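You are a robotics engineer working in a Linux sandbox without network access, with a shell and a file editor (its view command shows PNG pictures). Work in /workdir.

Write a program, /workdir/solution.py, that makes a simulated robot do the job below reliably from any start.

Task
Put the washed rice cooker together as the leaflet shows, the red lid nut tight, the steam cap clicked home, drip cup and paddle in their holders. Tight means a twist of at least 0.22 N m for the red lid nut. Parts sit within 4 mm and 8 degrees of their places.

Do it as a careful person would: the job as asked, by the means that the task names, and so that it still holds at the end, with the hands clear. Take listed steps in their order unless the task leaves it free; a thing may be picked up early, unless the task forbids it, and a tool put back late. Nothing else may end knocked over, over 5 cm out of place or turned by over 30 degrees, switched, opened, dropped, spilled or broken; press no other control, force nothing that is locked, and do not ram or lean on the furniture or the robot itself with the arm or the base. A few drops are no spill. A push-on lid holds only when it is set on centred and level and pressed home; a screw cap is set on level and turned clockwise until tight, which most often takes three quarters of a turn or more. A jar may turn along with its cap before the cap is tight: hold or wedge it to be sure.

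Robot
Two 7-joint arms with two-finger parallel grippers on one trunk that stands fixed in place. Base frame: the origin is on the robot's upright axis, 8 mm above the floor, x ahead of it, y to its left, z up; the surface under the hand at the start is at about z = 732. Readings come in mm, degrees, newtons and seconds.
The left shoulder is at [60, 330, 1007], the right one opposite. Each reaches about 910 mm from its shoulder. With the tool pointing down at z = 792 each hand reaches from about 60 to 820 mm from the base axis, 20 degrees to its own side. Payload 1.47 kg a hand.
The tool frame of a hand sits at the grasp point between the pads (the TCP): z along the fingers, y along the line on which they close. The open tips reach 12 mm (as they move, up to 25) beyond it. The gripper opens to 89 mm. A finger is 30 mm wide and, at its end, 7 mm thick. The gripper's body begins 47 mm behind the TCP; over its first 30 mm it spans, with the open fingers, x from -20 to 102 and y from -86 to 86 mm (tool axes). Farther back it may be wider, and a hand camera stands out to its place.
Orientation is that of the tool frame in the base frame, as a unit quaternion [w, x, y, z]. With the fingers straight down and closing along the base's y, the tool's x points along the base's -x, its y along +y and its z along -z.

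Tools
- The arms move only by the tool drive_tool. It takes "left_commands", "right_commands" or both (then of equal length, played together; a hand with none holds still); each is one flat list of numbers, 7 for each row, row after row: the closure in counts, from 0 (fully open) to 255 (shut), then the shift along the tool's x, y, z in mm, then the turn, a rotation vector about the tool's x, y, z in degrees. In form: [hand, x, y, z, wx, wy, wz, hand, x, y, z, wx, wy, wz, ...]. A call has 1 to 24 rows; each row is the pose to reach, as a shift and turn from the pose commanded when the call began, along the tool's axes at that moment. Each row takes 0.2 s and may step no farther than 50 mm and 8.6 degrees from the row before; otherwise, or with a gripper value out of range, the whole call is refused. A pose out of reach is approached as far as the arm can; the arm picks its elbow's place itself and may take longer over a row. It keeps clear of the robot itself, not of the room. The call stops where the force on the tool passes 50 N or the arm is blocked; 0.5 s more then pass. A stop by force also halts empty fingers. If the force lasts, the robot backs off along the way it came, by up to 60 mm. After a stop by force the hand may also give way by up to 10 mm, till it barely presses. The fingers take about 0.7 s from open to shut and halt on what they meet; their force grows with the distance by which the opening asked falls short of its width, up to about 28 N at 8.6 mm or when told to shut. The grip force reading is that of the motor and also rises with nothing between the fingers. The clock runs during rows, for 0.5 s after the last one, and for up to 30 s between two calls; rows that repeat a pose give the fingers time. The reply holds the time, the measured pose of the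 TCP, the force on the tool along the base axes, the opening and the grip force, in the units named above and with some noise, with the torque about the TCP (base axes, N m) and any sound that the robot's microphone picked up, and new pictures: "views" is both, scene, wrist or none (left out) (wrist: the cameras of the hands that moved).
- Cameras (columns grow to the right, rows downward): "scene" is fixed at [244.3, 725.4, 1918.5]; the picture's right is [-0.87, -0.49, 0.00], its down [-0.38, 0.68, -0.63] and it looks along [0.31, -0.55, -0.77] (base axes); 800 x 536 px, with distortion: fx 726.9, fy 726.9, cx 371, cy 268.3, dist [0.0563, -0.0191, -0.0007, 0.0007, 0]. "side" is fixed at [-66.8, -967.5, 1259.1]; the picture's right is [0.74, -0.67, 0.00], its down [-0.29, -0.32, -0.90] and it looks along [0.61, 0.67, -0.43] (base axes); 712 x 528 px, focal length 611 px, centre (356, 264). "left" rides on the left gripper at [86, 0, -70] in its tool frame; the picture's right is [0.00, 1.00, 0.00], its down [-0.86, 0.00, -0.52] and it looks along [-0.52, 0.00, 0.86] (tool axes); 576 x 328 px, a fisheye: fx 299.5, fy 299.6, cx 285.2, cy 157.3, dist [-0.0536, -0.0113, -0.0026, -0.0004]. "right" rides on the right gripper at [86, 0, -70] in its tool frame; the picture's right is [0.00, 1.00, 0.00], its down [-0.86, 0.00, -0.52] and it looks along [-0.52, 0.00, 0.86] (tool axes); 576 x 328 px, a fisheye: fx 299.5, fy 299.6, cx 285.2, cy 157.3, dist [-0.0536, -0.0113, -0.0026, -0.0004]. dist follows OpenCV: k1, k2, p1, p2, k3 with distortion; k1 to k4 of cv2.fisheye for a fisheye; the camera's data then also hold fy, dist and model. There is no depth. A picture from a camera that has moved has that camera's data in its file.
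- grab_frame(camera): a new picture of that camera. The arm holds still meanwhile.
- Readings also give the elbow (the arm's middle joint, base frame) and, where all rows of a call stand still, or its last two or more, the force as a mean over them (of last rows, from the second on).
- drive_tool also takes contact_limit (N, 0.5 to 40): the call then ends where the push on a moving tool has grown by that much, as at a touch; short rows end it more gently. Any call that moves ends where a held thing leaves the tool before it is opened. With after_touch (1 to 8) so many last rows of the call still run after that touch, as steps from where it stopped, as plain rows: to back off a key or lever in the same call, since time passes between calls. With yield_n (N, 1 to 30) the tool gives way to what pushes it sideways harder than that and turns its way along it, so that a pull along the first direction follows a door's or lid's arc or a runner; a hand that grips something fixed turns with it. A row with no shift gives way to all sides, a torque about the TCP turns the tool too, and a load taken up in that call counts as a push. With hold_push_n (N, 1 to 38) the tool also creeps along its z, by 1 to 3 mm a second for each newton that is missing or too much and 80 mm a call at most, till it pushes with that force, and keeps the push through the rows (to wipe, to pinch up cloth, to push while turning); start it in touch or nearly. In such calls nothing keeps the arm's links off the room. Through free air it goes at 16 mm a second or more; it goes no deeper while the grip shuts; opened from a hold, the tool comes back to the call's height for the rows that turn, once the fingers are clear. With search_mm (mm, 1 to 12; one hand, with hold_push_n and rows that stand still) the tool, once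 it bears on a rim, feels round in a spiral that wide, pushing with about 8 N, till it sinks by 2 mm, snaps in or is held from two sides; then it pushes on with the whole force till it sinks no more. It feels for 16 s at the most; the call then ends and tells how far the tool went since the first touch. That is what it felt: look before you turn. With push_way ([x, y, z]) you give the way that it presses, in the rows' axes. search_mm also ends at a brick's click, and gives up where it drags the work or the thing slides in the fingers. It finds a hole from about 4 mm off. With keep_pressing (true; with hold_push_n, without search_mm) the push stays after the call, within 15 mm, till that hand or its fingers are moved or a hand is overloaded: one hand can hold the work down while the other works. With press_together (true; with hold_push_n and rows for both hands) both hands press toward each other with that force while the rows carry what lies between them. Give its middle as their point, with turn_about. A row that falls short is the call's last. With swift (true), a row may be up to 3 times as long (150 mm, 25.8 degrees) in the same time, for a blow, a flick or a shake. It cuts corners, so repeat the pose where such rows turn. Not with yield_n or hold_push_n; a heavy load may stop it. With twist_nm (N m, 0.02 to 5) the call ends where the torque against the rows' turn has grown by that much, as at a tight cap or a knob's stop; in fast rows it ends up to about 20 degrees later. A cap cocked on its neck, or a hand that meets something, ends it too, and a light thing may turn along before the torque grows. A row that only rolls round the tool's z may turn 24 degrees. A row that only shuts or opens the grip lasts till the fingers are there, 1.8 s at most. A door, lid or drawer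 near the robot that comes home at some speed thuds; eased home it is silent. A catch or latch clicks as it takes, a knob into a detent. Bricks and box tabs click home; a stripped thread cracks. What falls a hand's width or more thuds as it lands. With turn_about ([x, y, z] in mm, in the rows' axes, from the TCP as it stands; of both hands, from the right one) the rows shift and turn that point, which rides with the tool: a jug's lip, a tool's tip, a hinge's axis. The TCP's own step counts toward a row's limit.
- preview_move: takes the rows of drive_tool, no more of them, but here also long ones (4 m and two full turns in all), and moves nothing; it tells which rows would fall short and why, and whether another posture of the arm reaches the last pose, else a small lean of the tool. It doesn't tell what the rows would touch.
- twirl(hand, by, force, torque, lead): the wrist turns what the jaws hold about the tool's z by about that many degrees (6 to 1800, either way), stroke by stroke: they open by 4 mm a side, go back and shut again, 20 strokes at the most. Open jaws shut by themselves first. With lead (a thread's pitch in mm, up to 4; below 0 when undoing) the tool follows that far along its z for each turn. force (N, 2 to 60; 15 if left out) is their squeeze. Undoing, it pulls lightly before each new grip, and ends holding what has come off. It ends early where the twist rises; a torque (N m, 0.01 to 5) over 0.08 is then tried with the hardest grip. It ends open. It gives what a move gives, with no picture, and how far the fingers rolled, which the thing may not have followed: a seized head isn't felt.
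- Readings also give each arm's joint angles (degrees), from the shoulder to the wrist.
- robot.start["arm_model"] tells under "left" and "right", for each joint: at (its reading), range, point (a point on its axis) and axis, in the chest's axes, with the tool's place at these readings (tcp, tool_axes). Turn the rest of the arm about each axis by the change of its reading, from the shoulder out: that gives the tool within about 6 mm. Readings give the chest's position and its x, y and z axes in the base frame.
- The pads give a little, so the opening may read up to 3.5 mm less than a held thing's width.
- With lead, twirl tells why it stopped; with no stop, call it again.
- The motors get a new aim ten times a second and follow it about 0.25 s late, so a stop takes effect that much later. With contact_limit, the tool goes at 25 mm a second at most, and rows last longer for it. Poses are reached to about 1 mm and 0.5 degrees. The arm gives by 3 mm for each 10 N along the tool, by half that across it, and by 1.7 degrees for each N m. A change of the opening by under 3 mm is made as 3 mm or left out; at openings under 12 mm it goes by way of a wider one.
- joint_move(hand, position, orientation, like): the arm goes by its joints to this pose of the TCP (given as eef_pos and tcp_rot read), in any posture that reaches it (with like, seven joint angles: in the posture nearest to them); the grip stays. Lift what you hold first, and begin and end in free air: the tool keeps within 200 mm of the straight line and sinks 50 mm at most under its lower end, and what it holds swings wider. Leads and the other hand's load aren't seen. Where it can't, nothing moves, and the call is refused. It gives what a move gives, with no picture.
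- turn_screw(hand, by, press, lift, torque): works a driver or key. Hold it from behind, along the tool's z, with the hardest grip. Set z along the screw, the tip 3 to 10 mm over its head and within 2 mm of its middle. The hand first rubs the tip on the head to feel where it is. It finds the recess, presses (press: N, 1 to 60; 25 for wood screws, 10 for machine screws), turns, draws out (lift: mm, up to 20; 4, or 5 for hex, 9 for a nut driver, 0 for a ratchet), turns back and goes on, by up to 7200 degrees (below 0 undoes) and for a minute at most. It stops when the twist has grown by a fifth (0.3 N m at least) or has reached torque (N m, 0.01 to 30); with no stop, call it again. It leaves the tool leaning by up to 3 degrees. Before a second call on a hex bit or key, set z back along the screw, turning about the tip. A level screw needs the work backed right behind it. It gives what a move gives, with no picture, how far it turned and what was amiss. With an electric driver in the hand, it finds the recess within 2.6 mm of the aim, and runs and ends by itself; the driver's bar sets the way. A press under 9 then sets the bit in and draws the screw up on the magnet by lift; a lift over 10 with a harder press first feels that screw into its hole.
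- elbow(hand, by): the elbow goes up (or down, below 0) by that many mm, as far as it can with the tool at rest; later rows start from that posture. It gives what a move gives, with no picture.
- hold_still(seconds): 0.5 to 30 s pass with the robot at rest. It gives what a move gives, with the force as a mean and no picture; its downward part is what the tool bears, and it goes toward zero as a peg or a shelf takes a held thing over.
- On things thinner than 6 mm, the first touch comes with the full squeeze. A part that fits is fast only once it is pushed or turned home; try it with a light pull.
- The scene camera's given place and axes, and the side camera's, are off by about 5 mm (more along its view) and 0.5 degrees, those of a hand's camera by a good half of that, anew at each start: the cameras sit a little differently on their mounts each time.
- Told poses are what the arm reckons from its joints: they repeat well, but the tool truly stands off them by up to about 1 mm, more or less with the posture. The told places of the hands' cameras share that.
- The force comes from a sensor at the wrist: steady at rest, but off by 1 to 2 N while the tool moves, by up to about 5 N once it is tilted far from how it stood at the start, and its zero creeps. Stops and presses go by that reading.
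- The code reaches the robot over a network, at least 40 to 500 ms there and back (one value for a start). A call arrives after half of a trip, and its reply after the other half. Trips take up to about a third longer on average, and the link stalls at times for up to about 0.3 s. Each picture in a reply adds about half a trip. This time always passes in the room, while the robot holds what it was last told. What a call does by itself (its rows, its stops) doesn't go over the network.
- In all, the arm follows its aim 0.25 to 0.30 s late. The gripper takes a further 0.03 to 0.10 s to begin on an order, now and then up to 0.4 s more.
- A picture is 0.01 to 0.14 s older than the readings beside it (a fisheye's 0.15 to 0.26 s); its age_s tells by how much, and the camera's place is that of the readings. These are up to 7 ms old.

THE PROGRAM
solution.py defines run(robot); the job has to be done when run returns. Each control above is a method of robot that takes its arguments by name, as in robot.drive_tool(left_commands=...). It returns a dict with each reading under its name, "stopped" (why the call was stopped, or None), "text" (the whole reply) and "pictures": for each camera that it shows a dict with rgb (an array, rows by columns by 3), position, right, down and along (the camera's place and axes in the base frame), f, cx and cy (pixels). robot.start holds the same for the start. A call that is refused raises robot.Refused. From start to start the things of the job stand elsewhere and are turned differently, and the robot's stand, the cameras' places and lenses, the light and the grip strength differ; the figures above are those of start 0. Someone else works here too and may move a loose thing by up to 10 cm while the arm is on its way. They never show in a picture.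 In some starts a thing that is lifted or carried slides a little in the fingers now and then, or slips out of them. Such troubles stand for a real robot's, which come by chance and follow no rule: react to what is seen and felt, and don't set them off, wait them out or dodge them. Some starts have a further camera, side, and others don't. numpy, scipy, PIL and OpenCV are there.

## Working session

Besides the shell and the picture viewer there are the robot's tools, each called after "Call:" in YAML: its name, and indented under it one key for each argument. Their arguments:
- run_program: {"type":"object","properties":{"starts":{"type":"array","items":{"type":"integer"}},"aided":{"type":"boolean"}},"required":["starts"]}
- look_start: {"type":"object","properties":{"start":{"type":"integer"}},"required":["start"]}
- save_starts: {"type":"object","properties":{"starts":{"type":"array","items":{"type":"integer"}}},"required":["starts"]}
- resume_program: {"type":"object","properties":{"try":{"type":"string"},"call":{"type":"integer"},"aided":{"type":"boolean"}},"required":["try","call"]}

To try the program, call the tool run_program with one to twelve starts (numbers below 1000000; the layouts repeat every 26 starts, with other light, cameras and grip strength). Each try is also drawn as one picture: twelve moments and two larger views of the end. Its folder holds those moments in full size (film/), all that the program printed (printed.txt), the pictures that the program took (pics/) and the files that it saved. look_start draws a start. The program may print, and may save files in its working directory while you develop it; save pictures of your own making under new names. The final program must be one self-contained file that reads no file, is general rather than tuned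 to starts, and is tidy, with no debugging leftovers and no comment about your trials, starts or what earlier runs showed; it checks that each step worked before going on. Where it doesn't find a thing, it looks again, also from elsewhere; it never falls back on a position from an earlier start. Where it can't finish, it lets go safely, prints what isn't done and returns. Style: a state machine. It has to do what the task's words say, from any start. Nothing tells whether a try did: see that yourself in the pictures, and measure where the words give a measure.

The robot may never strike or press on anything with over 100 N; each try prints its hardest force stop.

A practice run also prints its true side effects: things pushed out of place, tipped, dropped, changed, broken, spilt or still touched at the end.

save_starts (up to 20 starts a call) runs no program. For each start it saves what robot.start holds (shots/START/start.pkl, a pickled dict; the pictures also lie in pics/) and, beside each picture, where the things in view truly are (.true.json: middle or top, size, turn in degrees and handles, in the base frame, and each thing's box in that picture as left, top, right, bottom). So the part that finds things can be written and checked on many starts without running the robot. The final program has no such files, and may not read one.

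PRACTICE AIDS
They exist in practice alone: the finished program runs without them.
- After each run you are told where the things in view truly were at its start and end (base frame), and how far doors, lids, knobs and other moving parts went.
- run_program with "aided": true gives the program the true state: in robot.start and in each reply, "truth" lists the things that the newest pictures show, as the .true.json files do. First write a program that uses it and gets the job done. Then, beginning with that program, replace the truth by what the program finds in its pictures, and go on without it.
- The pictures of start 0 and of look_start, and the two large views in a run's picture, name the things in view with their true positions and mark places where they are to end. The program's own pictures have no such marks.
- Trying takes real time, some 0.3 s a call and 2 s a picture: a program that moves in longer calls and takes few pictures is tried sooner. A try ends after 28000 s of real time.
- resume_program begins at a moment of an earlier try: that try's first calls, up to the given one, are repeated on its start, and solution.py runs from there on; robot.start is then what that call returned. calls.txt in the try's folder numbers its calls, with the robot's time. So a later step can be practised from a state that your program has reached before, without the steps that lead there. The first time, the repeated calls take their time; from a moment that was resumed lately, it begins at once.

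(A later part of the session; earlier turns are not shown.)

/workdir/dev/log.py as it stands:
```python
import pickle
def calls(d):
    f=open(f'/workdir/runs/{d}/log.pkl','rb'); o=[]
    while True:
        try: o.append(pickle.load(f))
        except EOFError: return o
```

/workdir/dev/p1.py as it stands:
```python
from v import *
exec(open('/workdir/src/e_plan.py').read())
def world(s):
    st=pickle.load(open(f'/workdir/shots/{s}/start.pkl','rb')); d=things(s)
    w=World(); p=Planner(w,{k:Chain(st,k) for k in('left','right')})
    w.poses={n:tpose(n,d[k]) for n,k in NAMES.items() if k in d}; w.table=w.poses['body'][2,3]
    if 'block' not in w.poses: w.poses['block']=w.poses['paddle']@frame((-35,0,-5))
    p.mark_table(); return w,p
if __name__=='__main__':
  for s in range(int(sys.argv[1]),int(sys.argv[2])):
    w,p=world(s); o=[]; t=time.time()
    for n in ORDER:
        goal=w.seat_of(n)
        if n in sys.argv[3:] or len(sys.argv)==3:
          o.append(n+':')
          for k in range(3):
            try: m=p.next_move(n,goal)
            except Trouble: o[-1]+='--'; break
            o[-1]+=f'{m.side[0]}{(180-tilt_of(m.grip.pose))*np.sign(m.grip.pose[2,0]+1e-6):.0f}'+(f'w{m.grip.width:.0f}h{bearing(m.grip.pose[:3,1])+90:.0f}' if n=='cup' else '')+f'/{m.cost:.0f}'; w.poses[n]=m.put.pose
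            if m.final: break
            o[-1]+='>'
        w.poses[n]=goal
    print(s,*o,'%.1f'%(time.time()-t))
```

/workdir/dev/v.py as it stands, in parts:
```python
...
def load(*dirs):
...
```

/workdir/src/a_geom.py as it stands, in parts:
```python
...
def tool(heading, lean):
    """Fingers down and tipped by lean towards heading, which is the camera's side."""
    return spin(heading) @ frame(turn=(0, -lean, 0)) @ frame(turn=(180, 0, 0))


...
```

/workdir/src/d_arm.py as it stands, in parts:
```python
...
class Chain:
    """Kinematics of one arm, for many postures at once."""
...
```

View /workdir/start0/pics/000_scene.png

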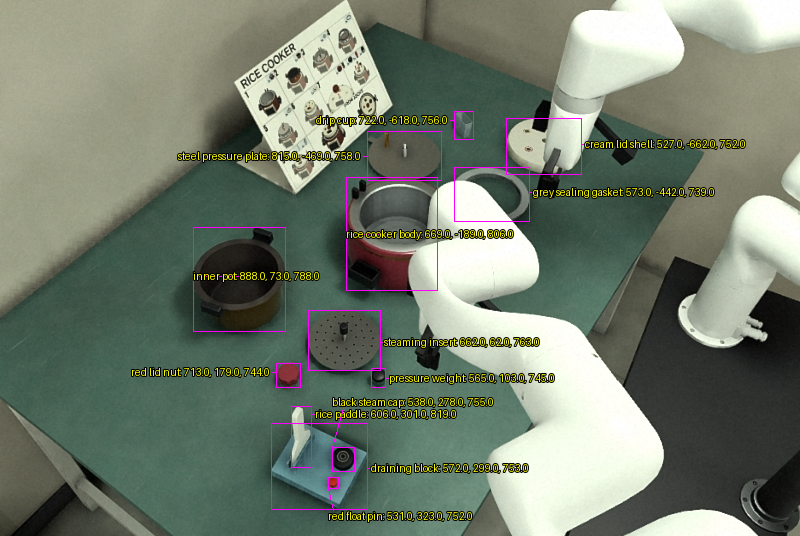

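View /workdir/start0/pics/000_right.png

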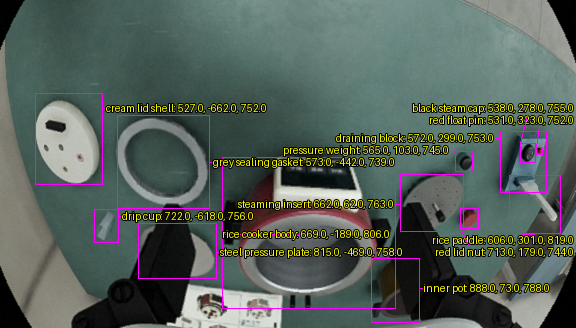

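```bash
cd /workdir && grep -v '^   find' runs/017_start23/printed.txt | cut -c1-210 | head -90
```

```text
== survey ['pot'] call 0 t 0 cpu 0
      .1 l J [ 21   7  -3 109 -32  24  43]  [ 680.2  140.4 1079.9] F [ 0.  -0.1 -0.7] T0.04 w 88.8 
      .4 l J [ 22   0   1 105  -9  57  27]  [ 579.9  140.3 1079.9] F [ 0.2  0.1 -0.3] T0.01 w 88.8 
      .7 l J [ -8  -6  -1 112   3  55 -10]  [ 580.   400.5 1080.5] F [-0.1 -0.3 -0.4] T0.03 w 88.8 
      .10 l J [ -6   1   0 117  16  18 -20]  [ 680.3  400.1 1080.8] F [ 0.  -0.1 -1. ] T0.04 w 88.8 
      .13 r J [ 25   5 -11 112 -26  22  35]  [ 680.8 -179.9 1080.2] F [-0.2 -0.5  0. ] T0.04 w 88.8 
      .16 r J [ 26  -3  -8 108  -8  56  22]  [ 579.4 -179.7 1080.2] F [ 0.  -0.2 -0.1] T0.00 w 88.8 
      .19 r J [-15  -3  -3 108   7  56 -21]  [ 580.6 -479.3 1079.5] F [ 0.1 -0.1 -0.2] T0.00 w 88.8 
      .22 r J [-13   4  -1 112  28  22 -37]  [ 680.4 -480.1 1080.3] F [-0.3 -0.3  0.1] T0.02 w 88.8 
== plan ['pot'] call 24 t 31 cpu 11
      .25 r J [-21 -39   0 139   0  60  -1]  [ 400.5 -459.9 1079.8] F [-0.2 -0.1  0. ] T0.00 w 88.8 
   move left final w 12 lean 40 cost 4.1 [  7.  56.  -2.  62. -40.  36.  66.] [ 27.  26.  -2. 106. -55.  22.  78.]
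== approach ['pot'] call 25 t 44 cpu 12
      .26 l J [  8  48  -2  65 -37  40  63]  [846.2 301.1 931.4] F [-0.1 -0.5 -0.9] T0.07 w 88.8 
   track approach pot 0.97 d [-0.9  0.2  0.5] [ 0. -0. -0.] err [ 0.7  0.7 -0.3] yaw -0.3 tilt 0.0/0 | prior err [ 1.5  0.4 -0.8] yaw -0.3 tilt 0.0/0
== grasp ['pot'] call 28 t 48 cpu 12
      .29 l [180.   0.  -0.   0.  -0.   0.  -0.]  [846.2 301.  932.2] F [-0.1 -0.2 -0.4] T0.05 w 25.6 
      .30 l [180.   -8.5  -0.7  34.2  -0.    0.    0. ]  [858.7 309.6 900.7] F [-0.3 -0.1 -0.3] T0.05 w 25.6 
      .31 l [180.  -20.7  -0.   24.6   0.    0.   -0. ] {'contact_limit': 4} [858.7 310.  868.5] F [ 0.  -0.4 -0.7] T0.09 w 25.6 
      .32 l [255.   0.  -0.  -0.  -0.   0.  -0.]  [858.5 309.9 868.2] F [-0.5 -0.3 -0.4] T-0.04 w 12.8 
      .33 l [255.    9.6   0.  -11.5  -0.   -0.   -0. ]  [858.6 310.4 883.1] F [ 0.1 -0.4 -5. ] T0.08 w 14.1 
== carry ['pot'] call 33 t 56 cpu 12
      .34 l J [ 16  46  -2  66 -31  46  54]  [813.9 198.  936.5] F [-0.9  1.  -9.2] T0.00 w 0.0 stopped (left hand): the held thing left the tool; the commanded pose 
Trouble: the left arm was stopped on its way: stopped (left hand): the held thing left the tool; the commanded pose is now the measured one
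== recover ['pot'] call 34 t 58 cpu 12
      .35 l [180.   0.   0.   0.  -0.  -0.  -0.]  [810.3 179.1 926.8] F [ 0.1  0.  -2.7] T0.04 w 26.0 
      .36 l [180.   27.2  -3.8 -39.3  -0.   -0.   -0. ]  [809.9 178.9 974. ] F [-0.1 -0.2 -0.4] T0.05 w 26.0 
== plan ['pot'] call 36 t 62 cpu 12
   move left final w 12 lean 40 cost 4.1 [  7.  56.  -2.  62. -40.  36.  66.] [ 27.  26.  -2. 106. -55.  22.  78.]
== approach ['pot'] call 36 t 62 cpu 12
      .37 l [ 0.  0.  0.  0. -0. -0. -0.]  [809.9 179.  973.4] F [-0.1 -0.1 -0.6] T0.04 w 88.8 
      .38 l J [  8  48  -2  65 -37  41  63]  [845.2 300.  933.3] F [ 0.1  0.2 -0.5] T0.05 w 88.8 
   track approach pot 0.09 d [-0.8  0.5  0.3] [-0.  -0.  -0.6] err [119.8  -4.8  -0. ] yaw 60.1 tilt 0.0/0 | prior err [120.7  -5.3  -0.3] yaw 60.7 tilt 0.0/0
== search ['pot'] call 40 t 66 cpu 12
      .41 l J [ 15   8  -1 115 -55  13  64]  [ 679.7  158.3 1033.1] F [ 0.   0.4 -0.7] T-0.01 w 88.4 
      .44 l J [ -3   4   3 126 -21   1  21]  [ 680.4  298.9 1032.3] F [-0.2 -0.2 -0.9] T0.05 w 88.4 
Trouble: moved
== recover ['pot'] call 46 t 72 cpu 12
      .47 l [180.   0.   0.  -0.   0.   0.   0.]  [ 680.1  298.7 1033.2] F [ 0.  -0.3 -0.8] T0.07 w 26.5 
      .48 l [180.   36.8   0.  -30.9   0.    0.    0. ]  [ 680.   297.7 1080.7] F [ 0.  -0.1 -0.9] T0.04 w 26.5 
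== plan ['pot'] call 48 t 76 cpu 12
   move left final w 12 lean 30 cost 3.0 [ -3.  53.   1.  64.  23.  39. -45.] [ 26.  27.  -1. 101. -30.  29.  54.]
== approach ['pot'] call 48 t 76 cpu 13
      .49 l [ 0.  0.  0.  0. -0. -0. -0.]  [ 680.1  298.1 1081. ] F [ 0.  -0.2 -0.7] T0.05 w 88.8 
      .50 l J [ -4  46   2  66  20  44 -42]  [828.9 330.1 935.4] F [ 0.  -0.1 -0.5] T0.01 w 88.8 
   track approach pot 0.95 d [ 0.2  0.2 -0.6] [ 0.  -0.   0.1] err [ 0.  -0.  -0.7] yaw 0.3 tilt 0.0/0 | prior err [-0.1 -0.3 -0. ] yaw 0.2 tilt 0.0/0
== grasp ['pot'] call 52 t 80 cpu 13
      .53 l [180.   0.   0.   0.   0.  -0.   0.]  [828.8 329.8 935.5] F [ 0.1 -0.1 -0.1] T0.00 w 25.6 
      .54 l [180.   -7.   -0.3  36.7   0.1   0.   -0.1]  [840.2 324.2 900.7] F [ 0.1 -0.3  0. ] T0.03 w 25.6 
      .55 l [180.  -16.1   0.   27.9   0.    0.    0. ] {'contact_limit': 4} [839.7 324.  867.9] F [-0.2 -0.1 -0.5] T0.02 w 25.6 
      .56 l [180.    0.4  -0.3  -0.3  -0.   -0.    0. ]  [840.7 324.  868.4] F [-0.1  0.1 -0.1] T0.00 w 25.6 
      .57 l [180.   -0.3   0.   -0.3  -0.   -0.    0. ]  [839.9 324.4 868. ] F [ 0.   0.  -0.2] T0.00 w 25.6 
      .58 l [255.   0.  -0.  -0.   0.  -0.  -0.]  [839.8 324.3 868.1] F [-0.6 -0.2  0.4] T0.05 w 12.8 
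      .59 l [255.    7.5  -0.  -13.    0.   -0.   -0. ]  [839.8 324.7 883.1] F [-0.3 -0.1 -4.4] T0.03 w 14.1 
== carry ['pot'] call 59 t 90 cpu 13
      .60 l J [ -4  48   2  57  17  50 -39]  [840.4 324.6 971.2] F [ 0.4 -0.1 -0.1] T0.00 w 0.0 stopped (left hand): the held thing left the tool; the commanded pose 
Trouble: the left arm was stopped on its way: stopped (left hand): the held thing left the tool; the commanded pose is now the measured one
END todo ['pot', 'insert', 'gasket', 'plate', 'lid', 'nut', 'cap', 'pin', 'weight', 'paddle', 'cup'] t 91.7
------------------------------------------------------------------------------------------------------------------------------------------------------------------------------------------------------------------
```

```bash
cd /workdir && cat runs/019_start23/printed.txt | head -20; cat runs/018_start23/printed.txt | head -30 | cut -c1-200; python dev/p1.py 0 26 pot
```

```text
40 0 2.3 z-0.0 -0.44/13.2 -0.41/13.7 -0.47/14.1 -0.56/14.7 -0.51/15.5
40 0 0 z-0.1 -0.48/13.2 -0.58/14.1 -0.66/14.5 -0.62/14.7 -0.58/15.5
40 -10 0 z0.1 -0.40/13.2 -0.49/13.7 -0.56/14.5 -0.54/15.1 -0.49/15.5
60 0 0 z-0.2 -0.38/13.2 -0.42/13.7 -0.48/14.5 -0.42/15.1 -0.42/16.0
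60 10 0 z-0.1 -0.43/13.2 -0.44/13.7 -0.57/14.5 -0.51/15.1 -0.46/16.0
75 0 0 z-0.2 -0.37/13.2 -0.41/13.7 -0.42/14.5 -0.40/15.1 -0.41/16.0
75 10 0 z-0.6 -0.45/13.2 -0.49/13.7 -0.58/14.5 -0.57/15.1 -0.57/16.0
88 0 0 z1.0 -0.49/13.2 -0.66/13.7 -0.74/14.1 -0.89/14.7 -0.96/15.5
88 12 0 z2.6 -0.21/13.2 -0.70/13.7 -0.72/14.1 -0.81/14.5 -0.92/15.1
28 0 0 z0.1 -0.32/13.2 -0.36/13.2 -0.34/13.2 -0.37/13.7 -0.32/13.7
40 touch [0.5 0.2 0.1] [-0.4  0.2  0.1]
    12.8 [-0.3 -0.8  0.2] 13.7 (13.7, 22.1) (13.7, 22.2) 232 (13.7, 21.7) 228 (13.7, 22.2) 225 (13.7, 21.5) 223 (13.7, 22.1)
60 touch [-0.2  0.4 -0.4] [ 0.  -0.3 -0.1]
    13.2 [ 0.7 -0.3 -0.6] 13.2 (13.2, 21.9) (13.2, 22.1) 232 (13.2, 22.5) 228 (13.2, 21.3) 225 (13.2, 22.0) 223 (13.2, 21.7)
85 touch [ 0.2  0.3 -0.4] [-0.2 -0.1  0.2]
    12.8 [ 0.4 -0.2 -0.7] 13.2 (13.2, 21.8) (13.2, 21.9) 232 (13.2, 21.6) 228 (13.2, 21.4) 225 (13.2, 22.1) 223 (13.2, 21.7)
0 pot:l40/4 0.2
1 pot:l40/3 0.1
2 pot:l50/5 0.2
3 pot:l40/3 0.2
4 pot:l50/3 0.2
5 pot:l30/2 0.2
6 pot:l40/4 0.2
7 pot:l40/3 0.2
8 pot:l40/3 0.2
9 pot:l30/2 0.2
10 pot:l40/3 0.2
11 pot:l40/3 0.2
12 pot:l40/2 0.2
13 pot:l30/2 0.2
14 pot:l40/4 0.2
15 pot:l40/4 0.2
16 pot:l20/2 0.2
17 pot:l40/4 0.2
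18 pot:l40/2 0.2
19 pot:l50/4 0.2
20 pot:l30/2 0.2
21 pot:l40/3 0.2
22 pot:l40/3 0.2
23 pot:l40/4 0.2
24 pot:l40/2 0.2
25 pot:l40/2 0.2
```

```bash
cd /workdir && for r in 009_start9 010_start9 011_start9 012_start9; do echo "--- $r"; cut -c1-220 runs/$r/printed.txt | head -40; done; cat dev/x3.py dev/x4.py | cut -c1-220
```

```text
--- 009_start9
  way [[400.0, -460.0, 1080.0]]
nut left lean 0 [  3.4   7.1   0.  145.5  -0.   27.4  -1.6] [28.6 51.9  0.  44.3 -0.  83.8 -7.4]
  way [[450.0, 307.0, 846.0]]
   truth nut_hover seen [450.0, 307.0, 759.0] -95.0 tilt 0 in body [-163.3  335.8    0. ] -14 F [0.5 0.6 0.6] T [-0.11, 0.09, 0.02] w 88.8
  down [450.  306.4 776. ] F [0.4 0.5 0.6] w 54.8 
  shut [450.2 307.2 776.4] F [0.3 0.5 0.6] w 40.8 
  lift [449.8 307.2 791.3] F [0.4 0.5 0. ] w 40.8 
   truth nut_held seen [449.0, 307.0, 774.0] -95.0 tilt 0 in body [-164.3  336.    14. ] -14 F [0.5 0.7 0. ] T [-0.11, 0.07, 0.02] w 40.8
   in hand shift [-0.7 -0.1 -0.8]
  unreachable? [[28.5 55.   0.  34.1  0.  90.8 -7.4]]
  way [[612.0, 30.0, 1058.0], [664.0, 1.0, 968.0]]
   truth nut_over seen [663.0, 0.0, 951.0] -126.0 tilt 0 in body [ -0.9  -0.7 191. ] -45 F [0.1 0.4 0.2] T [-0.06, 0.05, 0.02] w 40.8
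   in hand shift [-0.6 -1.1 -0.8]
  lower [664.4   1.1 945.3] F [0.2 1.2 1. ] w 40.8 stopped in row 8 (left hand): the force on the tool changed by as much as was asked; the c
   off [0.1 0.  4.9]
   truth nut_down seen [664.0, 0.0, 928.0] -125.0 tilt 0 in body [  0.1  -0.9 169. ] -44 F [0.2 0.9 0.6] T [-0.11, 0.09, 0.0] w 40.8
0 -0.3 [0.3 0.4 0.7] [-0.07, 0.07, 0.01] 60.8 -93.0 None | 
.4, 0.7]
left_mean force: [0.31, 0.55, 0.67]
left_wrist_torque: [-0.07, 0.07, 0.01]
left_width: 60.8
left_grasp_force: 0.1
left_joint angles: [22.1, 52.4, 15.4, 43.8, -12.0, 84.7, -93.0]
left_elbow: [298.0, 217.9, 1145.8]
right_eef_pos: [399.7, -459.8, 1079.7]
right_tcp_rot: [0.031, 0.969, -0.173, 0.172]
right_contact_force: [-0.6, -0.4, -0.1]
right_mean force: [-0.38, -0.38, -0.03]
right_wrist_torque: [0.06, -0.08, 0.04]
right_width: 88.8
right_grasp_force: 0.1
right_joint angles: [-21.4, -38.9, 0.3, 138.8, 0.6, 60.0, -1.3]
right_elbow: [-73.1, -278.1, 1268.1]
chest position: [-0.1, -0.1, 1007.1]
chest axes: [[1.0, 0.0, 0.0], [0.0, 1.0, 0.0], [0.0, 0.0, 1.0]]
fingers rolled: 90.0
strokes: 2 ['stopped', 'text', 'time', 'left_eef_pos', 'left_tcp_rot', 'left_contact_force', 'left_mean force', 'left_wrist_torque', 'left_width', 'left_grasp_force', 'left_joint angles', 'left_elbow', 'right_eef_pos', '
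   truth nut_tw seen [664.0, 0.0, 928.0] 145.0 tilt 0 in body [  0.1  -0.9 168. ] -134 F [0.2 0.6 0.6] T [-0.08, 0.06, 0.01] w 60.8
1 -0.4 [0.4 0.4 0.4] [-0.06, 0.09, 0.01] 60.8 -121.7 None | 
   truth nut_tw seen [664.0, 0.0, 928.0] 55.0 tilt 0 in body [  0.1  -0.9 168. ] 136 F [0.4 0.5 0.2] T [-0.07, 0.09, 0.01] w 60.8
--- 010_start9
0 [664.9   1.7 944.2] [0.5 1.  0.2] [-0.12, 0.14, 0.01] 40.0 -173.2 None 
1 [664.    1.5 944. ] [-0.6 -0.6  0.4] [0.07, 0.1, 0.01] 40.0 -175.4 None 
2 [664.    1.5 944. ] [0.6 0.3 0.5] [-0.07, 0.12, -0.03] 40.0 -175.3 None 
3 [663.5   1.7 944. ] [ 2.2 -0.6  0.4] [-0.11, 0.09, 0.03] 40.0 -175.5 None 
4 [663.5   1.8 944. ] [ 2.2 -1.   0.2] [-0.12, 0.11, 0.03] 40.0 -175.5 None 
5 [663.    2.  944.2] [ 2.3 -1.4  0.3] [-0.11, 0.1, 0.02] 40.0 -175.7 None 
6 [662.5   2.2 944.2] [ 3.5 -1.2  1.6] [-0.12, 0.06, -0.02] 40.0 -175.4 None 
7 [662.    2.6 944. ] [ 3.1 -0.6  1.5] [-0.11, 0.08, 0.02] 40.0 -175.4 None 
8 [661.9   2.6 944. ] [ 3.  -0.4  1.6] [-0.14, 0.06, 0.02] 40.0 -175.4 None 
9 [661.5   2.8 944. ] [ 3.8 -1.2  1.6] [-0.09, 0.07, 0.01] 40.0 -175.5 None 
10 [660.8   3.2 943.9] [ 3.9 -1.5  1.6] [-0.07, 0.1, 0.02] 40.0 -175.6 None 
11 [660.6   3.3 944. ] [ 4.7 -1.8  1.7] [-0.12, 0.07, -0.01] 40.0 -175.5 None 
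12 [660.3   3.4 944.1] [ 4.3 -1.3  1.9] [-0.15, 0.13, 0.0] 40.0 -175.6 None 
13 [660.3   3.4 944.1] [ 3.8 -1.4  1.8] [-0.12, 0.1, 0.0] 40.0 -175.6 None 
14 [660.1   3.5 944.1] [ 5.  -1.7  1.9] [-0.14, 0.08, -0.03] 40.0 -175.5 None 
15 [659.9   3.5 944.1] [ 5.5 -1.8  3.4] [-0.1, 0.07, 0.01] 40.0 -175.6 None 
   truth nut_tw seen [660.0, 1.0, 924.0] 25.0 tilt 0 in body [ -3.7   0.7 164. ] 106 F [ 5.3 -1.5  3.2] T [-0.14, 0.08, 0.01] w 40.0
--- 011_start9
0 [664.8   1.5 944.3] [0.3 0.8 0.4] [-0.1, 0.08, 0.02] 40.8 95.0 None 
1 [664.7   1.6 944.3] [0.7 0.5 0.4] [-0.14, 0.14, 0.05] 40.8 81.0 None 
2 [664.5   1.6 944.2] [1.2 0.9 0.2] [-0.14, 0.18, 0.02] 40.8 66.7 None 
3 [664.5   1.8 944.2] [0.4 0.5 0.2] [-0.09, 0.09, 0.0] 40.8 52.2 None 
4 [664.8   1.7 944.2] [0.7 1.  0.2] [-0.18, 0.15, 0.02] 40.8 37.8 None 
5 [664.9   1.7 944.2] [-1.   1.9  0.7] [-0.24, 0.07, 0.03] 40.8 23.4 None 
6 [664.9   1.7 944.3] [-0.6  1.6  0.3] [-0.38, 0.18, 0.01] 40.8 9.1 None 
7 [664.9   1.7 944.4] [0.7 1.5 0.2] [-0.33, 0.25, 0.01] 40.8 -5.0 None 
8 [664.9   1.8 944.3] [-0.1  2.5  1.1] [-0.28, 0.38, 0.01] 40.8 -19.4 None 
9 [664.9   1.7 944.5] [1.3 3.3 0.9] [-0.25, 0.38, 0.01] 40.8 -33.7 None 
10 [664.7   1.6 944.7] [1.4 3.4 1.2] [-0.13, 0.41, 0.04] 40.8 -47.9 None 
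11 [664.6   1.5 944.6] [1.8 3.1 1.2] [-0.08, 0.4, 0.01] 40.8 -62.4 None 
12 [664.5   0.6 943.8] [-1.5  3.2  0.4] [-0.12, 0.11, 0.27] 40.8 -76.6 None 
   truth nut_tw seen [664.0, 0.0, 923.0] -134.0 tilt 0 in body [  0.1  -0.9 164. ] -53 F [-0.9  3.   0.6] T [-0.1, 0.14, 0.22] w 40.8
13 [664.3   1.2 944.1] [0.5 1.4 0.2] [-0.09, 0.13, -0.05] 39.6 -90.3 stopped in row 3 (left hand): the torque grew by the amount asked; the commanded pose is now the measured one  (left hand): the torque grew by the amou
14 [664.1   0.9 944.1] [ 0.8 -0.6  0.2] [0.06, 0.08, -0.16] 39.6 -91.3 stopped in row 2 (left hand): the torque grew by the amount asked; the commanded pose is now the measured one n row 2 (left hand): the torque grew by
   truth nut_tw seen [665.0, 1.0, 923.0] -139.0 tilt 0 in body [  1.2  -0.1 164. ] -58 F [ 1.2 -2.2  0.2] T [-0.04, 0.13, -0.11] w 39.6
15 [665.6   5.1 944.1] [ 0.6 -0.2  0.4] [-0.02, 0.15, -0.25] 39.6 -95.1 stopped in row 3 (left hand): the torque grew by the amount asked; the commanded pose is now the measured one  (left hand): the torque grew by the a
   truth nut_tw seen [666.0, 5.0, 923.0] -143.0 tilt 0 in body [  2.8   3.7 164. ] -62 F [ 1.7 -0.3  0.4] T [-0.14, 0.17, -0.14] w 39.6
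   truth nut_tw seen [666.0, 5.0, 923.0] -143.0 tilt 0 in body [  2.8   3.7 164. ] -62 F [ 1.6 -0.2  0.4] T [-0.12, 0.09, -0.11] w 39.6
0 [664.2   4.1 944.8] [ 1.3 -1.3  1.4] [-0.07, -0.01, -0.35] 39.6 133.7 stopped in row 2 (left hand): the torque grew by the amount asked; the commanded pose is now the measured one  (left hand): the torque grew by the a
   truth nut_tw seen [664.0, 3.0, 923.0] -144.0 tilt 0 in body [  0.5   2.1 164. ] -63 F [ 0.6 -1.9  1.7] T [-0.04, 0.07, -0.26] w 39.6
1 [664.2   5.  944.8] [ 1.2 -2.2  0.9] [-0.09, 0.03, -0.29] 39.6 129.7 stopped in row 3 (left hand): the torque grew by the amount asked; the commanded pose is now the measured one n row 3 (left hand): the torque grew by
   truth nut_tw seen [664.0, 4.0, 923.0] -148.0 tilt 0 in body [  0.7   3.1 164. ] -67 F [ 2.1 -2.6  0.5] T [-0.18, 0.05, -0.18] w 39.6
2 [664.7   6.1 944.7] [ 2.3 -2.2  0.7] [-0.02, 0.22, -0.18] 39.6 126.4 stopped in row 3 (left hand): the torque grew by the amount asked; the commanded pose is now the measured one n row 3 (left hand): the torque grew by
   truth nut_tw seen [664.0, 5.0, 923.0] -151.0 tilt 0 in body [  0.9   4.1 164. ] -70 F [ 2.3 -2.1  0.4] T [0.0, 0.12, -0.14] w 39.6
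3 [664.7   7.9 944.8] [1.4 0.1 0.5] [-0.07, 0.08, -0.12] 39.6 123.9 stopped in row 3 (left hand): the torque grew by the amount asked; the commanded pose is now the measured one  (left hand): the torque grew by the amoun
   truth nut_tw seen [664.0, 7.0, 923.0] -153.0 tilt 0 in body [  1.2   6.  164. ] -72 F [ 1.7 -0.1  0.3] T [-0.01, 0.09, -0.12] w 39.6
4 [664.5   8.2 944.8] [0.7 1.1 0.5] [-0.16, 0.17, -0.12] 39.6 122.8 stopped in row 2 (left hand): the torque grew by the amount asked; the commanded pose is now the measured one  (left hand): the torque grew by the amoun
   truth nut_tw seen [664.0, 7.0, 923.0] -155.0 tilt 0 in body [  1.2   6.  164. ] -74 F [0.8 0.8 0.5] T [-0.09, 0.12, -0.15] w 39.6
5 [664.6   8.4 944.7] [0.7 1.2 0.3] [-0.1, 0.13, -0.13] 39.6 122.0 stopped in row 2 (left hand): the torque grew by the amount asked; the commanded pose is now the measured one  (left hand): the torque grew by the amount
   truth nut_tw seen [664.0, 7.0, 923.0] -155.0 tilt 0 in body [  1.2   6.  164. ] -74 F [0.9 1.3 0.4] T [-0.12, 0.14, -0.1] w 39.6
6 [664.7   8.4 944.7] [1.2 1.1 0.5] [-0.12, 0.15, -0.11] 39.6 121.7 stopped in row 2 (left hand): the torque grew by the amount asked; the commanded pose is now the measured one  (left hand): the torque grew by the amoun
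   truth nut_tw seen [664.0, 7.0, 923.0] -155.0 tilt 0 in body [  1.2   6.  164. ] -74 F [1.1 0.7 0.4] T [-0.1, 0.15, -0.1] w 39.6
7 [664.6   8.5 944.7] [1.  0.8 0.3] [-0.09, 0.16, -0.07] 39.6 121.5 stopped in row 2 (left hand): the torque grew by the amount asked; the commanded pose is now the measured one  (left hand): the torque grew by the amoun
8 [664.7   8.6 944.7] [1.1 0.8 0.4] [-0.09, 0.13, -0.09] 40.0 121.1 stopped in row 2 (left hand): the torque grew by the amount asked; the commanded pose is now the measured one  (left hand): the torque grew by the amoun
   truth nut_tw seen [664.0, 7.0, 923.0] -155.0 tilt 0 in body [  1.2   6.  164. ] -74 F [1.1 0.6 0.6] T [-0.09, 0.13, -0.09] w 40.0
9 [664.7   8.7 944.7] [0.8 0.9 0.5] [-0.1, 0.11, 0.02] 40.0 121.0 stopped in row 2 (left hand): the torque grew by the amount asked; the commanded pose is now the measured one  (left hand): the torque grew by the amount 
10 [664.7   8.7 944.7] [0.9 1.1 0.4] [-0.14, 0.12, -0.1] 40.0 120.6 stopped in row 2 (left hand): the torque grew by the amount asked; the commanded pose is now the measured one  (left hand): the torque grew by the amoun
   truth nut_tw seen [664.0, 7.0, 923.0] -155.0 tilt 0 in body [  1.2   6.  164. ] -74 F [0.8 0.9 0.5] T [-0.14, 0.1, -0.1] w 40.0
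--- 012_start9
run [664.2   1.3 943.4] [-0.12, 0.13, -0.17] -30.9
   truth nut_tw seen [664.0, -1.0, 924.0] -137.0 tilt 0 in body [ -0.1  -1.9 164. ] -56 F [-0.2 -1.8  0.4] T [-0.09, 0.07, -0.14] w 39.6
zero [-0.13, 0.1, 0.0]
0 [666.1   4.5 945.5] [-0.4  2.7  1. ] [-0.08, 0.3, 0.38] 39.6 -33.0 None
1 [666.2   4.5 945.5] [0.5 3.2 0.1] [-0.09, 0.11, 0.53] 39.6 -35.6 None
2 [666.3   4.4 945.5] [-0.1  3.9  0.2] [-0.13, 0.15, 0.64] 39.6 -38.0 None
3 [666.4   4.4 945.5] [-0.1  3.8  0. ] [-0.04, 0.05, 0.63] 39.6 -40.7 None
   truth nut_tw seen [666.0, 2.0, 923.0] -146.0 tilt 0 in body [  2.4   0.8 164. ] -65 F [0.  3.9 0.2] T [0.0, -0.01, 0.42] w 39.6
     lid -82.0
4 [666.4   5.2 945.6] [1.  4.1 0.2] [-0.03, 0.0, 0.7] 39.6 -43.9 None
5 [666.6   5.3 945.5] [0.8 5.1 0.2] [-0.02, 0.05, 0.61] 40.0 -46.8 None
6 [666.4   4.9 945.6] [2.1 3.7 0.3] [0.01, 0.09, 0.53] 40.4 -49.7 None
7 [665.8   4.5 945.3] [2.4 3.  0.3] [-0.08, 0.1, 0.4] 40.8 -53.1 None
   truth nut_tw seen [665.0, 4.0, 923.0] -151.0 tilt 0 in body [  1.7   2.9 164. ] -70 F [2.3 3.2 0.2] T [-0.02, 0.11, 0.26] w 40.8
     lid -83.0
8 [665.9   3.6 945.2] [2.4 2.1 0.2] [-0.05, 0.15, 0.45] 40.8 -56.0 None
9 [665.6   2.9 945.4] [3.1 1.5 0.2] [-0.03, 0.1, 0.39] 40.8 -58.6 None
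10 [665.3   2.3 945.3] [0.7 0.9 0.6] [-0.08, 0.11, 0.35] 40.8 -61.9 None
11 [665.1   2.2 945.3] [0.6 0.3 0.3] [-0.13, 0.11, 0.33] 40.8 -64.5 None
   truth nut_tw seen [665.0, 5.0, 923.0] -152.0 tilt 0 in body [  1.8   3.9 164. ] -71 F [-0.7  0.7  0.7] T [-0.09, 0.18, 0.23] w 40.8
     lid -84.0
12 [664.8   2.5 945.3] [-0.5  0.3  0.5] [-0.12, 0.12, 0.29] 40.4 -67.5 None
13 [664.5   2.7 945.2] [-0.3  0.7  0.6] [-0.11, 0.16, 0.14] 40.4 -70.8 None
14 [664.8   2.4 945.2] [-2.7  0.3  0.3] [-0.05, 0.1, 0.16] 40.0 -73.6 None
15 [664.7   2.8 945.2] [-1.2  1.4  0.5] [-0.12, 0.22, 0.43] 39.6 -75.9 None
   truth nut_tw seen [666.0, 7.0, 923.0] -153.0 tilt 0 in body [  3.1   5.7 164. ] -72 F [-1.1  1.7  0.2] T [-0.02, 0.2, 0.3] w 39.6
     lid -85.0
16 [664.5   2.1 945.3] [-1.3  0.1  0.3] [0.03, 0.32, 0.66] 40.0 -78.5 None
17 [664.3   2.5 945.2] [-2.8  0.7  1.1] [0.03, 0.26, 0.63] 40.4 -81.4 None
18 [664.    2.4 945.1] [-2.6  0.8  0.4] [0.05, 0.3, 0.52] 40.4 -84.3 None
19 [663.5   2.1 945. ] [-5.6  2.1  0.5] [-0.13, 0.13, 0.53] 40.8 -87.4 None
   truth nut_tw seen [666.0, 7.0, 923.0] -154.0 tilt 0 in body [  3.1   5.7 164. ] -73 F [-5.3  2.1  0.6] T [-0.11, 0.15, 0.43] w 40.8
     lid -85.0
20 [663.4   2.5 945. ] [-5.2  1.6  1.3] [-0.04, 0.26, 0.47] 40.8 -90.4 None
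21 [663.6   2.9 944.8] [-2.4  1.3  1.5] [0.0, 0.31, 0.37] 40.8 -93.4 None
22 [663.7   3.  944.7] [-5.6  3.1  1.5] [0.02, 0.3, 0.36] 40.8 -96.4 None
23 [664.4   3.8 944.6] [-4.8  3.3  1. ] [-0.06, 0.18, 0.28] 40.4 -99.2 None
   truth nut_tw seen [667.0, 6.0, 923.0] -155.0 tilt 0 in body [  4.    4.6 164. ] -74 F [-4.3  3.4  1.1] T [-0.09, 0.18, 0.26] w 40.4
     lid -84.0
   truth nut_after seen [667.0, 6.0, 923.0] -155.0 tilt 0 in body [  4.    4.6 164. ] -74 F [0.7 0.8 0.2] T [-0.12, 0.12, -0.01] w 88.4
def run(robot):
    x = X(robot); a = x.arms['left']
    a.fingers(54); a.glide(a.aim @ spin(-140), twist=23); a.glide(a.aim @ spin(-140), twist=23); a.fingers(0)
    c = a.aim[:3, 3].copy()
    for k in range(2):
        if not a.glide(a.aim @ spin(140), twist=12, twist_nm=.15): break
    print('run', a.pose[:3, 3], a.torque.tolist(), a.joints[6]); x.snap(a, 'nut_tw', 'nut')
    a.fingers(54); g = shifted(tool(bearing(a.aim[:3, 0]), 0), c); a.glide(g); print('zero', a.torque.tolist()); a.fingers(0)
    for k in range(24):
        a.glide(a.aim @ spin(3)); print(k, a.pose[:3, 3], a.force, a.torque.tolist(), a.width, a.joints[6], a.stopped)
        if k % 4 == 3: x.snap(a, 'nut_tw', 'nut'); print('     lid', x.T['lid']['yaw'])
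    a.fingers(54); a.nudge(40 * UP); a.fingers(OPEN); x.snap(a, 'nut_after', 'nut')
    m, a, goal = x.get('cap')
    for lim in (2, 4, 4, 8, 8, 12, 20, 30):
        a.nudge(-25 * UP if lim == 2 else -12 * UP, 3 if lim == 2 else 1.5, contact_limit=lim); x.show(a, 'cap %d' % lim); print('   off', (a.pose - goal)[:3, 3], a.text.split('chest axes')[1].split('\n')[1:]); x.snap(a,
    x.release('cap', a, m)
    for n in ('pin', 'weight', 'paddle', 'cup'): x.do(n, limits=(2, 4))
    print('.\n' * 800)
def probe(x, n):
    m, a, goal = x.get(n); B = x.w.poses['body'][:3, :3]
    for k in range(2): a.glide(shifted(goal, -25 * UP), 4, contact_limit=3)
    top = a.pose[2, 3] - goal[2, 3]; print('  first', top)
    for d in [(0, 0), (0, 1.5), (1.5, 0), (-1.5, 0), (0, -1.5), (0, 3), (1.5, 2), (-1.5, 2), (3, 0), (-3, 0), (3, 2), (-3, 2), (0, 4.5)]:
        if a.pose[2, 3] - goal[2, 3] < 28: break
        g = shifted(goal, B @ vec(*d, top + 2)); a.glide(g); a.glide(shifted(g, -12 * UP), 3, contact_limit=3); print('  peck', d, B.T @ (a.pose - goal)[:3, 3])
    for k in range(2): a.nudge(-60 * UP, 4, contact_limit=3 + 2 * k); print('  floor', B.T @ (a.pose - goal)[:3, 3])
    x.snap(a, n + '_down', n)
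    a.nudge(4 * UP); g = a.aim.copy()
    for d in ((1, 0, 0), (-1, 0, 0), (0, 1, 0), (0, -1, 0)):
        f0 = a.force.copy()
        for k in range(1, 9):
            a.glide(shifted(g, B @ vec(*d) * .8 * k))
            if abs((a.force - f0) @ B @ d) > 1.2: break
        print('  side', d, B.T @ (a.pose - goal)[:3, 3], B.T @ (a.force - f0)); x.snap(a, n + '_side', n); a.glide(g)
    a.nudge(-10 * UP, 4, contact_limit=3)
    x.release(n, a, m, 70)
def run(robot):
    x = X(robot)
    for n in ('paddle', 'cup'):
        try: probe(x, n)
        except Trouble as e: print(e)
    print('-' * 2600)
```

```bash
cd /workdir && grep -v '^   find' runs/017_start19/printed.txt | awk '/== carry \[.nut/{p=1} p' | cut -c1-190 | head -60; ls runs/017_start19 
```

```text
== carry ['nut'] call 223 t 351 cpu 16
      .224 r J [10 37  0 53  2 79 -7]  [ 732.9 -207.4 1065.2] F [ 0.1  0.  -0.2] T0.01 w 40.8 
      .225 r J [10 34  0 72  2 62 -8]  [ 732.6 -207.1  974.7] F [-0.4  0.  -0.3] T-0.01 w 40.8 
== align ['nut'] call 225 t 355 cpu 16
   track see_held nut 0.87 d [-0.  -0.1 -1.5] [0. 0. 0.] err [-0.7  0.1 -1.1] yaw 0.0 tilt 0.1/0 | prior err [-0.4  0.1 -2.6] yaw 0.0 tilt 0.2/0
   track align lid 0.91 d [ 0.   1.1 -0.1] [ 0.  -0.   0.1] err [ 0.1  0.2 -0.5] yaw 0.3 tilt 0.0/0 | prior err [-0.2 -0.8 -0.4] yaw 0.1 tilt 0.0/0
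== lower ['nut'] call 227 t 356 cpu 16
      .228 r [255.   -1.8  -0.8  12.4  -0.1  -0.    0.2]  [ 733.1 -205.9  962.2] F [ 0.  -0.1 -0.2] T0.01 w 40.8 
      .229 r [255.   -5.7   0.1  26.5  -0.   -0.    0. ] {'contact_limit': 3} [ 733.5 -207.   954.2] F [-0.7 -0.7 -0.5] T0.00 w 40.8 stopped in row 4 (right hand): the force on the tool chan
      .230 r [255.   -4.    0.1  18.7   0.   -0.   -0. ] {'contact_limit': 3} [ 733.6 -206.3  955. ] F [ 0.2 -0.6 -0.1] T0.00 w 40.8 stopped in row 2 (right hand): the force on the tool chan
      .231 r [255.   -0.5  -0.4  -3.2  -0.    0.1  -0. ]  [ 731.7 -205.1  958. ] F [ 0.1  0.  -0.3] T0.01 w 40.8 
      .232 r [255.    0.3   1.    0.1   0.    0.    0. ]  [ 732.4 -206.8  958.3] F [ 0.  -0.1 -0.2] T0.00 w 40.8 
      .233 r [255.    0.1  -0.3   0.2  -0.    0.   -0. ]  [ 732.3 -206.7  958.2] F [-0.1 -0.1 -0.2] T0.00 w 40.8 
      .234 r [255.    0.1  -0.2   0.1  -0.    0.   -0. ]  [ 733.2 -206.2  957.8] F [-0.1  0.  -0.2] T0.00 w 40.8 
      .235 r [255.   -0.3  -0.1  -0.2  -0.    0.   -0. ]  [ 732.3 -206.5  958. ] F [ 0.1  0.  -0.1] T0.00 w 40.8 
      .236 r [255.   -4.8   0.1  22.4  -0.    0.   -0. ] {'contact_limit': 3} [ 732.5 -207.1  947.6] F [ 0.7 -1.1  0.8] T0.00 w 40.8 stopped in row 4 (right hand): the force on the tool chan
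      .237 r [255.   -2.6   0.   12.2   0.   -0.   -0. ] {'contact_limit': 3} [ 732.4 -207.1  947.6] F [ 0.5 -1.3  0.7] T-0.01 w 40.8 stopped in row 3 (right hand): the force on the tool cha
      .238 r [255.   -3.    0.   14.2  -0.    0.    0. ] {'contact_limit': 7} [ 732.4 -207.1  947.6] F [ 0.2 -0.8  0.8] T0.00 w 40.8 stopped in row 3 (right hand): the force on the tool chan
== release ['nut'] call 238 t 371 cpu 16
      .239 r [97.  0. -0.  0.  0. -0.  0.]  [ 732.1 -206.3  947.8] F [-0.2 -0.1  0.3] T0.01 w 54.8 
      .240 r [ 97.   10.   -0.1 -46.9   0.   -0.    0. ]  [ 732.2 -206.   996.1] F [-0.1  0.1  0.4] T0.01 w 54.8 
   track release nut 0.95 d [-0.7 -0.8  0.2] [ 0. -0. -0.] err [-0.4  0.3 -0.8] yaw 0.0 tilt 0.0/0 | prior err [ 0.1  1.2 -1. ] yaw 0.0 tilt 0.0/0
== take_nut ['nut'] call 242 t 376 cpu 16
      .243 r J [11 33 -2 72  1 62  0]  [ 730.2 -207.1  982.3] F [ 0.  -0.3  0. ] T0.02 w 54.8 
      .244 r [97.  -0.8 -0.   8.8 -0.  -4.  -0. ]  [ 731.6 -207.   973.2] F [-0.3  0.2  0.6] T0.01 w 54.8 
      .245 r [97.  -3.6  0.  25.9  0.   0.  -0. ] {'contact_limit': 4} [ 731.8 -206.8  947. ] F [ 0.3 -0.2  0.4] T0.01 w 54.8 
      .246 r [97.   2.1 -0.   0.   0.  -8.   0. ]  [ 733.9 -207.   947.4] F [0.  0.2 0.3] T0.00 w 54.8 
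      .247 r [97.  -0.2 -0.3  0.2  0.  -0.   0. ]  [ 733.3 -206.2  946.6] F [-0.2 -0.1  0.3] T0.01 w 54.8 
      .248 r [97.   0.1  0.3 -0.4  0.  -0.   0. ]  [ 733.5 -207.   947. ] F [-0.2 -0.1  0.3] T0.00 w 54.8 
== run_down ['nut'] call 248 t 385 cpu 16
      .249 r [  97.    0.    0.    0.   -0.   -0. -120.]  [ 733.6 -206.   947.4] F [-0.2  0.1  0.1] T0.00 w 54.8 
      .250 r [97.  -4.  -1.9  0.  -0.   0.  -0.1]  [ 735.1 -210.9  947.5] F [-0.2  0.3  0. ] T0.01 w 54.8 
      .251 r [97.   0.1 -0.3  0.1  0.   0.  -0. ]  [ 734.3 -211.   948.4] F [-0.2 -0.1  0.1] T0.00 w 54.8 
      .252 r [97.  -0.2  0.1  0.6  0.   0.  -0. ]  [ 734.4 -211.4  946.3] F [-0.1 -0.1  0.3] T0.01 w 54.8 
      .253 r [97.   0.   0.2 -0.6 -0.   0.  -0. ]  [ 734.5 -211.   947.6] F [ 0.  -0.2  0.2] T0.00 w 54.8 
      .254 r [255.   0.   0.   0.   0.   0.  -0.]  [ 734.7 -210.8  948. ] F [0.2 0.1 2.5] T0.00 w 40.8 
      .255 r [255.    0.    0.    0.2   0.    0.   47.3] {'twist_nm': 0.15} [ 734.  -210.1  947.7] F [-3.7  0.4  3. ] T0.06 w 40.8 
      .256 r [97.  0.  0.  0. -0. -0.  0.]  [ 734.  -210.1  947.7] F [-0.2  0.   0.3] T0.01 w 54.8 
      .257 r [  97.    0.    0.    0.    0.   -0. -180.]  [ 734.8 -211.1  947.1] F [0.1 0.  0.3] T0.00 w 54.8 
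      .258 r [97.  -0.   0.1  0.  -0.   0.  58.9]  [ 735.  -210.9  947.1] F [-0.2  0.1  0.1] T0.00 w 54.8 
      .259 r [ 97.    0.3  -0.   -0.    0.1   0.1 -47.2]  [ 734.6 -211.2  947.2] F [ 0.  -0.1  0.1] T0.00 w 54.8 
      .260 r [97.  -0.1 -0.   0.   0.1  0.1 -7.1]  [ 734.5 -210.5  947. ] F [-0.3  0.1  0.3] T0.01 w 54.8 
      .261 r [97.   0.3 -0.2 -0.1  0.1 -0.  -2.3]  [ 734.6 -210.9  947. ] F [-0.2 -0.4  0.1] T0.01 w 54.8 
      .262 r [97.   0.1 -0.1 -0.1  0.1 -0.  -1.4]  [ 734.6 -210.7  947.1] F [-0.5  0.   0. ] T0.01 w 54.8 
      .263 r [97.   0.1 -0.1 -0.  -0.2 -0.  -0.5]  [ 734.7 -212.   947. ] F [ 0.2 -0.2  0.3] T0.00 w 54.8 
      .264 r [255.   0.   0.   0.   0.   0.   0.]  [ 734.1 -210.5  947.6] F [-1.   2.4  0.3] T0.05 w 40.8 
      .265 r [255.    0.    0.   -0.    0.    0.  -12.1] {'twist_nm': 0.15} [ 733.8 -211.   947.6] F [-0.2  1.2  0.3] T0.00 w 40.8 
      .266 r [97.  0.  0.  0.  0. -0.  0.]  [ 733.8 -211.   947.5] F [-0.1  0.   0.1] T0.01 w 54.8 
      .267 r [97.  0.  0.  0.  0. -0. 60.]  [ 732.8 -211.3  946.4] F [0.1 0.  0.2] T0.01 w 54.8 
      .268 r [97.  -0.3  0.6 -0.  -0.  -0.1  9.3]  [ 732.8 -211.1  946.6] F [0.1 0.1 0.1] T0.00 w 54.8 
      .269 r [97.  -1.4 -0.6 -0.6  0.1  0.1 -7.3]  [ 734.8 -211.5  947.8] F [-0.2 -0.3  0.2] T0.00 w 54.8 
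      .270 r [97.  -0.1  0.2  0.2  0.1  0.  -1.4]  [ 734.7 -211.   946.9] F [ 0.  -0.2 -0.2] T0.01 w 54.8 
      .271 r [97.   0.  -0.  -0.2 -0.2  0.  -0.4]  [ 733.7 -210.8  947.3] F [-0.1 -0.2  0.2] T0.00 w 54.8 
      .272 r [97.  -0.3 -0.4 -0.   0.1  0.1 -0.2]  [ 733.7 -210.9  947.3] F [ 0.  -0.2  0.4] T0.00 w 54.8 
      .273 r [97.  -0.4 -0.4 -0.   0.1  0.1 -0.2]  [ 733.6 -210.7  947.3] F [ 0.  -0.3  0.3] T0.01 w 54.8 
      .274 r [255.   0.   0.   0.   0.  -0.  -0.]  [ 733.6 -210.9  946.7] F [ 0.1 -0.4  0.2] T0.00 w 40.8 
      .275 r [255.    0.    0.   -0.    0.    0.  -12.4] {'twist_nm': 0.15} [ 733.6 -210.9  946.7] F [ 0.1 -0.3  0.2] T-0.01 w 40.8 
      .276 r [97.  0.  0.  0.  0. -0. -0.]  [ 733.6 -210.9  946.8] F [-0.1  0.   0.4] T0.00 w 54.8 
      .277 r [97.  0.  0.  0. -0. -0. 60.]  [ 732.9 -211.   946.5] F [-0.1 -0.4  0.3] T0.00 w 54.8 
      .278 r [ 97.    2.4  -0.5   0.   -0.3  -0.2 -38.3]  [ 731.7 -211.6  946.8] F [-0.1  0.1  0.1] T0.00 w 54.8 
calls.txt
film
film.png
log.pkl
pics
printed.txt
solution.py
```

```bash
cd /workdir/dev && cat > t2.py <<'E'
from v import *
from log import calls
C=calls('017_start19')
for i in range(247,260):
    k,kw,r=C[i]; print(i,k,r['right_joint angles'],np.round(kw.get('right_commands',[0]*7)[-7:],1), r['text'][:200].replace('\n','|') if i in(249,257) else '')
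print(C[257][2]['text'][-400:])
for s in (0,9,19):
  st=pickle.load(open(f'/workdir/shots/{s}/start.pkl','rb'))
  for side in('left','right'):
    c=Chain(st,side); print(s,side,c.axes[6]@c.tool[:3,2],c.low,c.high)
E
python t2.py
```

```text
247 drive_tool [11.1, 50.5, -1.4, 45.6, 1.0, 83.9, -0.2] [97.  -0.2 -0.3  0.2  0.  -0.   0. ] 
248 drive_tool [11.0, 50.6, -1.4, 45.4, 1.0, 83.9, -0.3] [97.   0.1  0.3 -0.4  0.  -0.   0. ] 
249 drive_tool [3.4, 51.7, 16.8, 44.6, -13.2, 85.0, -115.3] [  97.    0.    0.    0.   -0.   -0. -120.] time: 387.3|left_eef_pos: [400.7, 459.7, 1080.1]|left_tcp_rot: [-0.029, 0.97, 0.171, 0.171]|left_contact_force: [-0.1, -0.2, 0.3]|left_wrist_torque: [0.03, -0.01, 0.03]|left_width: 54.8|left_grasp_for
250 drive_tool [3.1, 52.0, 16.7, 44.1, -13.2, 85.2, -115.7] [97.  -4.  -1.9  0.  -0.   0.  -0.1] 
251 drive_tool [2.9, 51.4, 16.8, 45.0, -13.1, 84.8, -115.6] [97.   0.1 -0.3  0.1  0.   0.  -0. ] 
252 drive_tool [2.9, 51.6, 16.8, 45.1, -13.2, 84.6, -115.7] [97.  -0.2  0.1  0.6  0.   0.  -0. ] 
253 drive_tool [2.9, 51.6, 16.8, 44.9, -13.1, 84.9, -115.7] [97.   0.   0.2 -0.6 -0.   0.  -0. ] 
254 drive_tool [2.9, 51.5, 16.8, 45.0, -13.1, 84.7, -115.7] [255.   0.   0.   0.   0.   0.  -0.] 
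255 drive_tool [5.9, 51.2, 9.8, 44.8, -7.6, 84.6, -70.4] [255.    0.    0.    0.2   0.    0.   47.3] 
256 drive_tool [5.9, 51.0, 9.8, 45.0, -7.6, 84.4, -70.3] [97.  0.  0.  0. -0. -0.  0.] 
257 drive_tool [-12.2, 71.0, 87.0, 39.4, -75.4, 102.9, -175.9] [  97.    0.    0.    0.    0.   -0. -180.] time: 400.6|left_eef_pos: [400.6, 459.9, 1080.0]|left_tcp_rot: [-0.029, 0.97, 0.171, 0.171]|left_contact_force: [-0.1, 0.0, 0.4]|left_wrist_torque: [0.01, -0.01, 0.01]|left_width: 54.8|left_grasp_forc
258 drive_tool [-13.0, 70.7, 86.4, 40.8, -74.5, 102.1, -116.4] [97.  -0.   0.1  0.  -0.   0.  58.9] 
259 drive_tool [-13.2, 70.1, 85.0, 41.0, -73.1, 101.6, -163.7] [ 97.    0.3  -0.   -0.    0.1   0.1 -47.2] 
es: [-12.2, 71.0, 87.0, 39.4, -75.4, 102.9, -175.9]
right_elbow: [343.0, -338.2, 1099.8]
right hand out of reach, approached as far as the arm can: row 6 (row 6: joint 7 at its end (1 is at the shoulder); short by 0.0 mm and 14.0 degrees)
right joints allow a turn about the tool's z of: [350.0, 0.0]
chest position: [0.1, -0.1, 1006.8]
chest axes: [[1.0, 0.0, 0.0], [0.0, 1.0, 0.0], [0.0, 0.0, 1.0]]
0 left -0.9999999999989584 [-175. -116. -175.   -3. -175.  -95. -175.] [175. 118. 175. 181. 175. 178. 175.]
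0 right 0.9999999999989178 [-175. -116. -175.   -3. -175.  -95. -175.] [175. 118. 175. 181. 175. 178. 175.]
9 left -0.9999999999989072 [-175. -116. -175.   -3. -175.  -95. -175.] [175. 118. 175. 181. 175. 178. 175.]
9 right 0.9999999999990031 [-175. -116. -175.   -3. -175.  -95. -175.] [175. 118. 175. 181. 175. 178. 175.]
19 left -0.9999999999989999 [-175. -116. -175.   -3. -175.  -95. -175.] [175. 118. 175. 181. 175. 178. 175.]
19 right 0.9999999999990039 [-175. -116. -175.   -3. -175.  -95. -175.] [175. 118. 175. 181. 175. 178. 175.]
```

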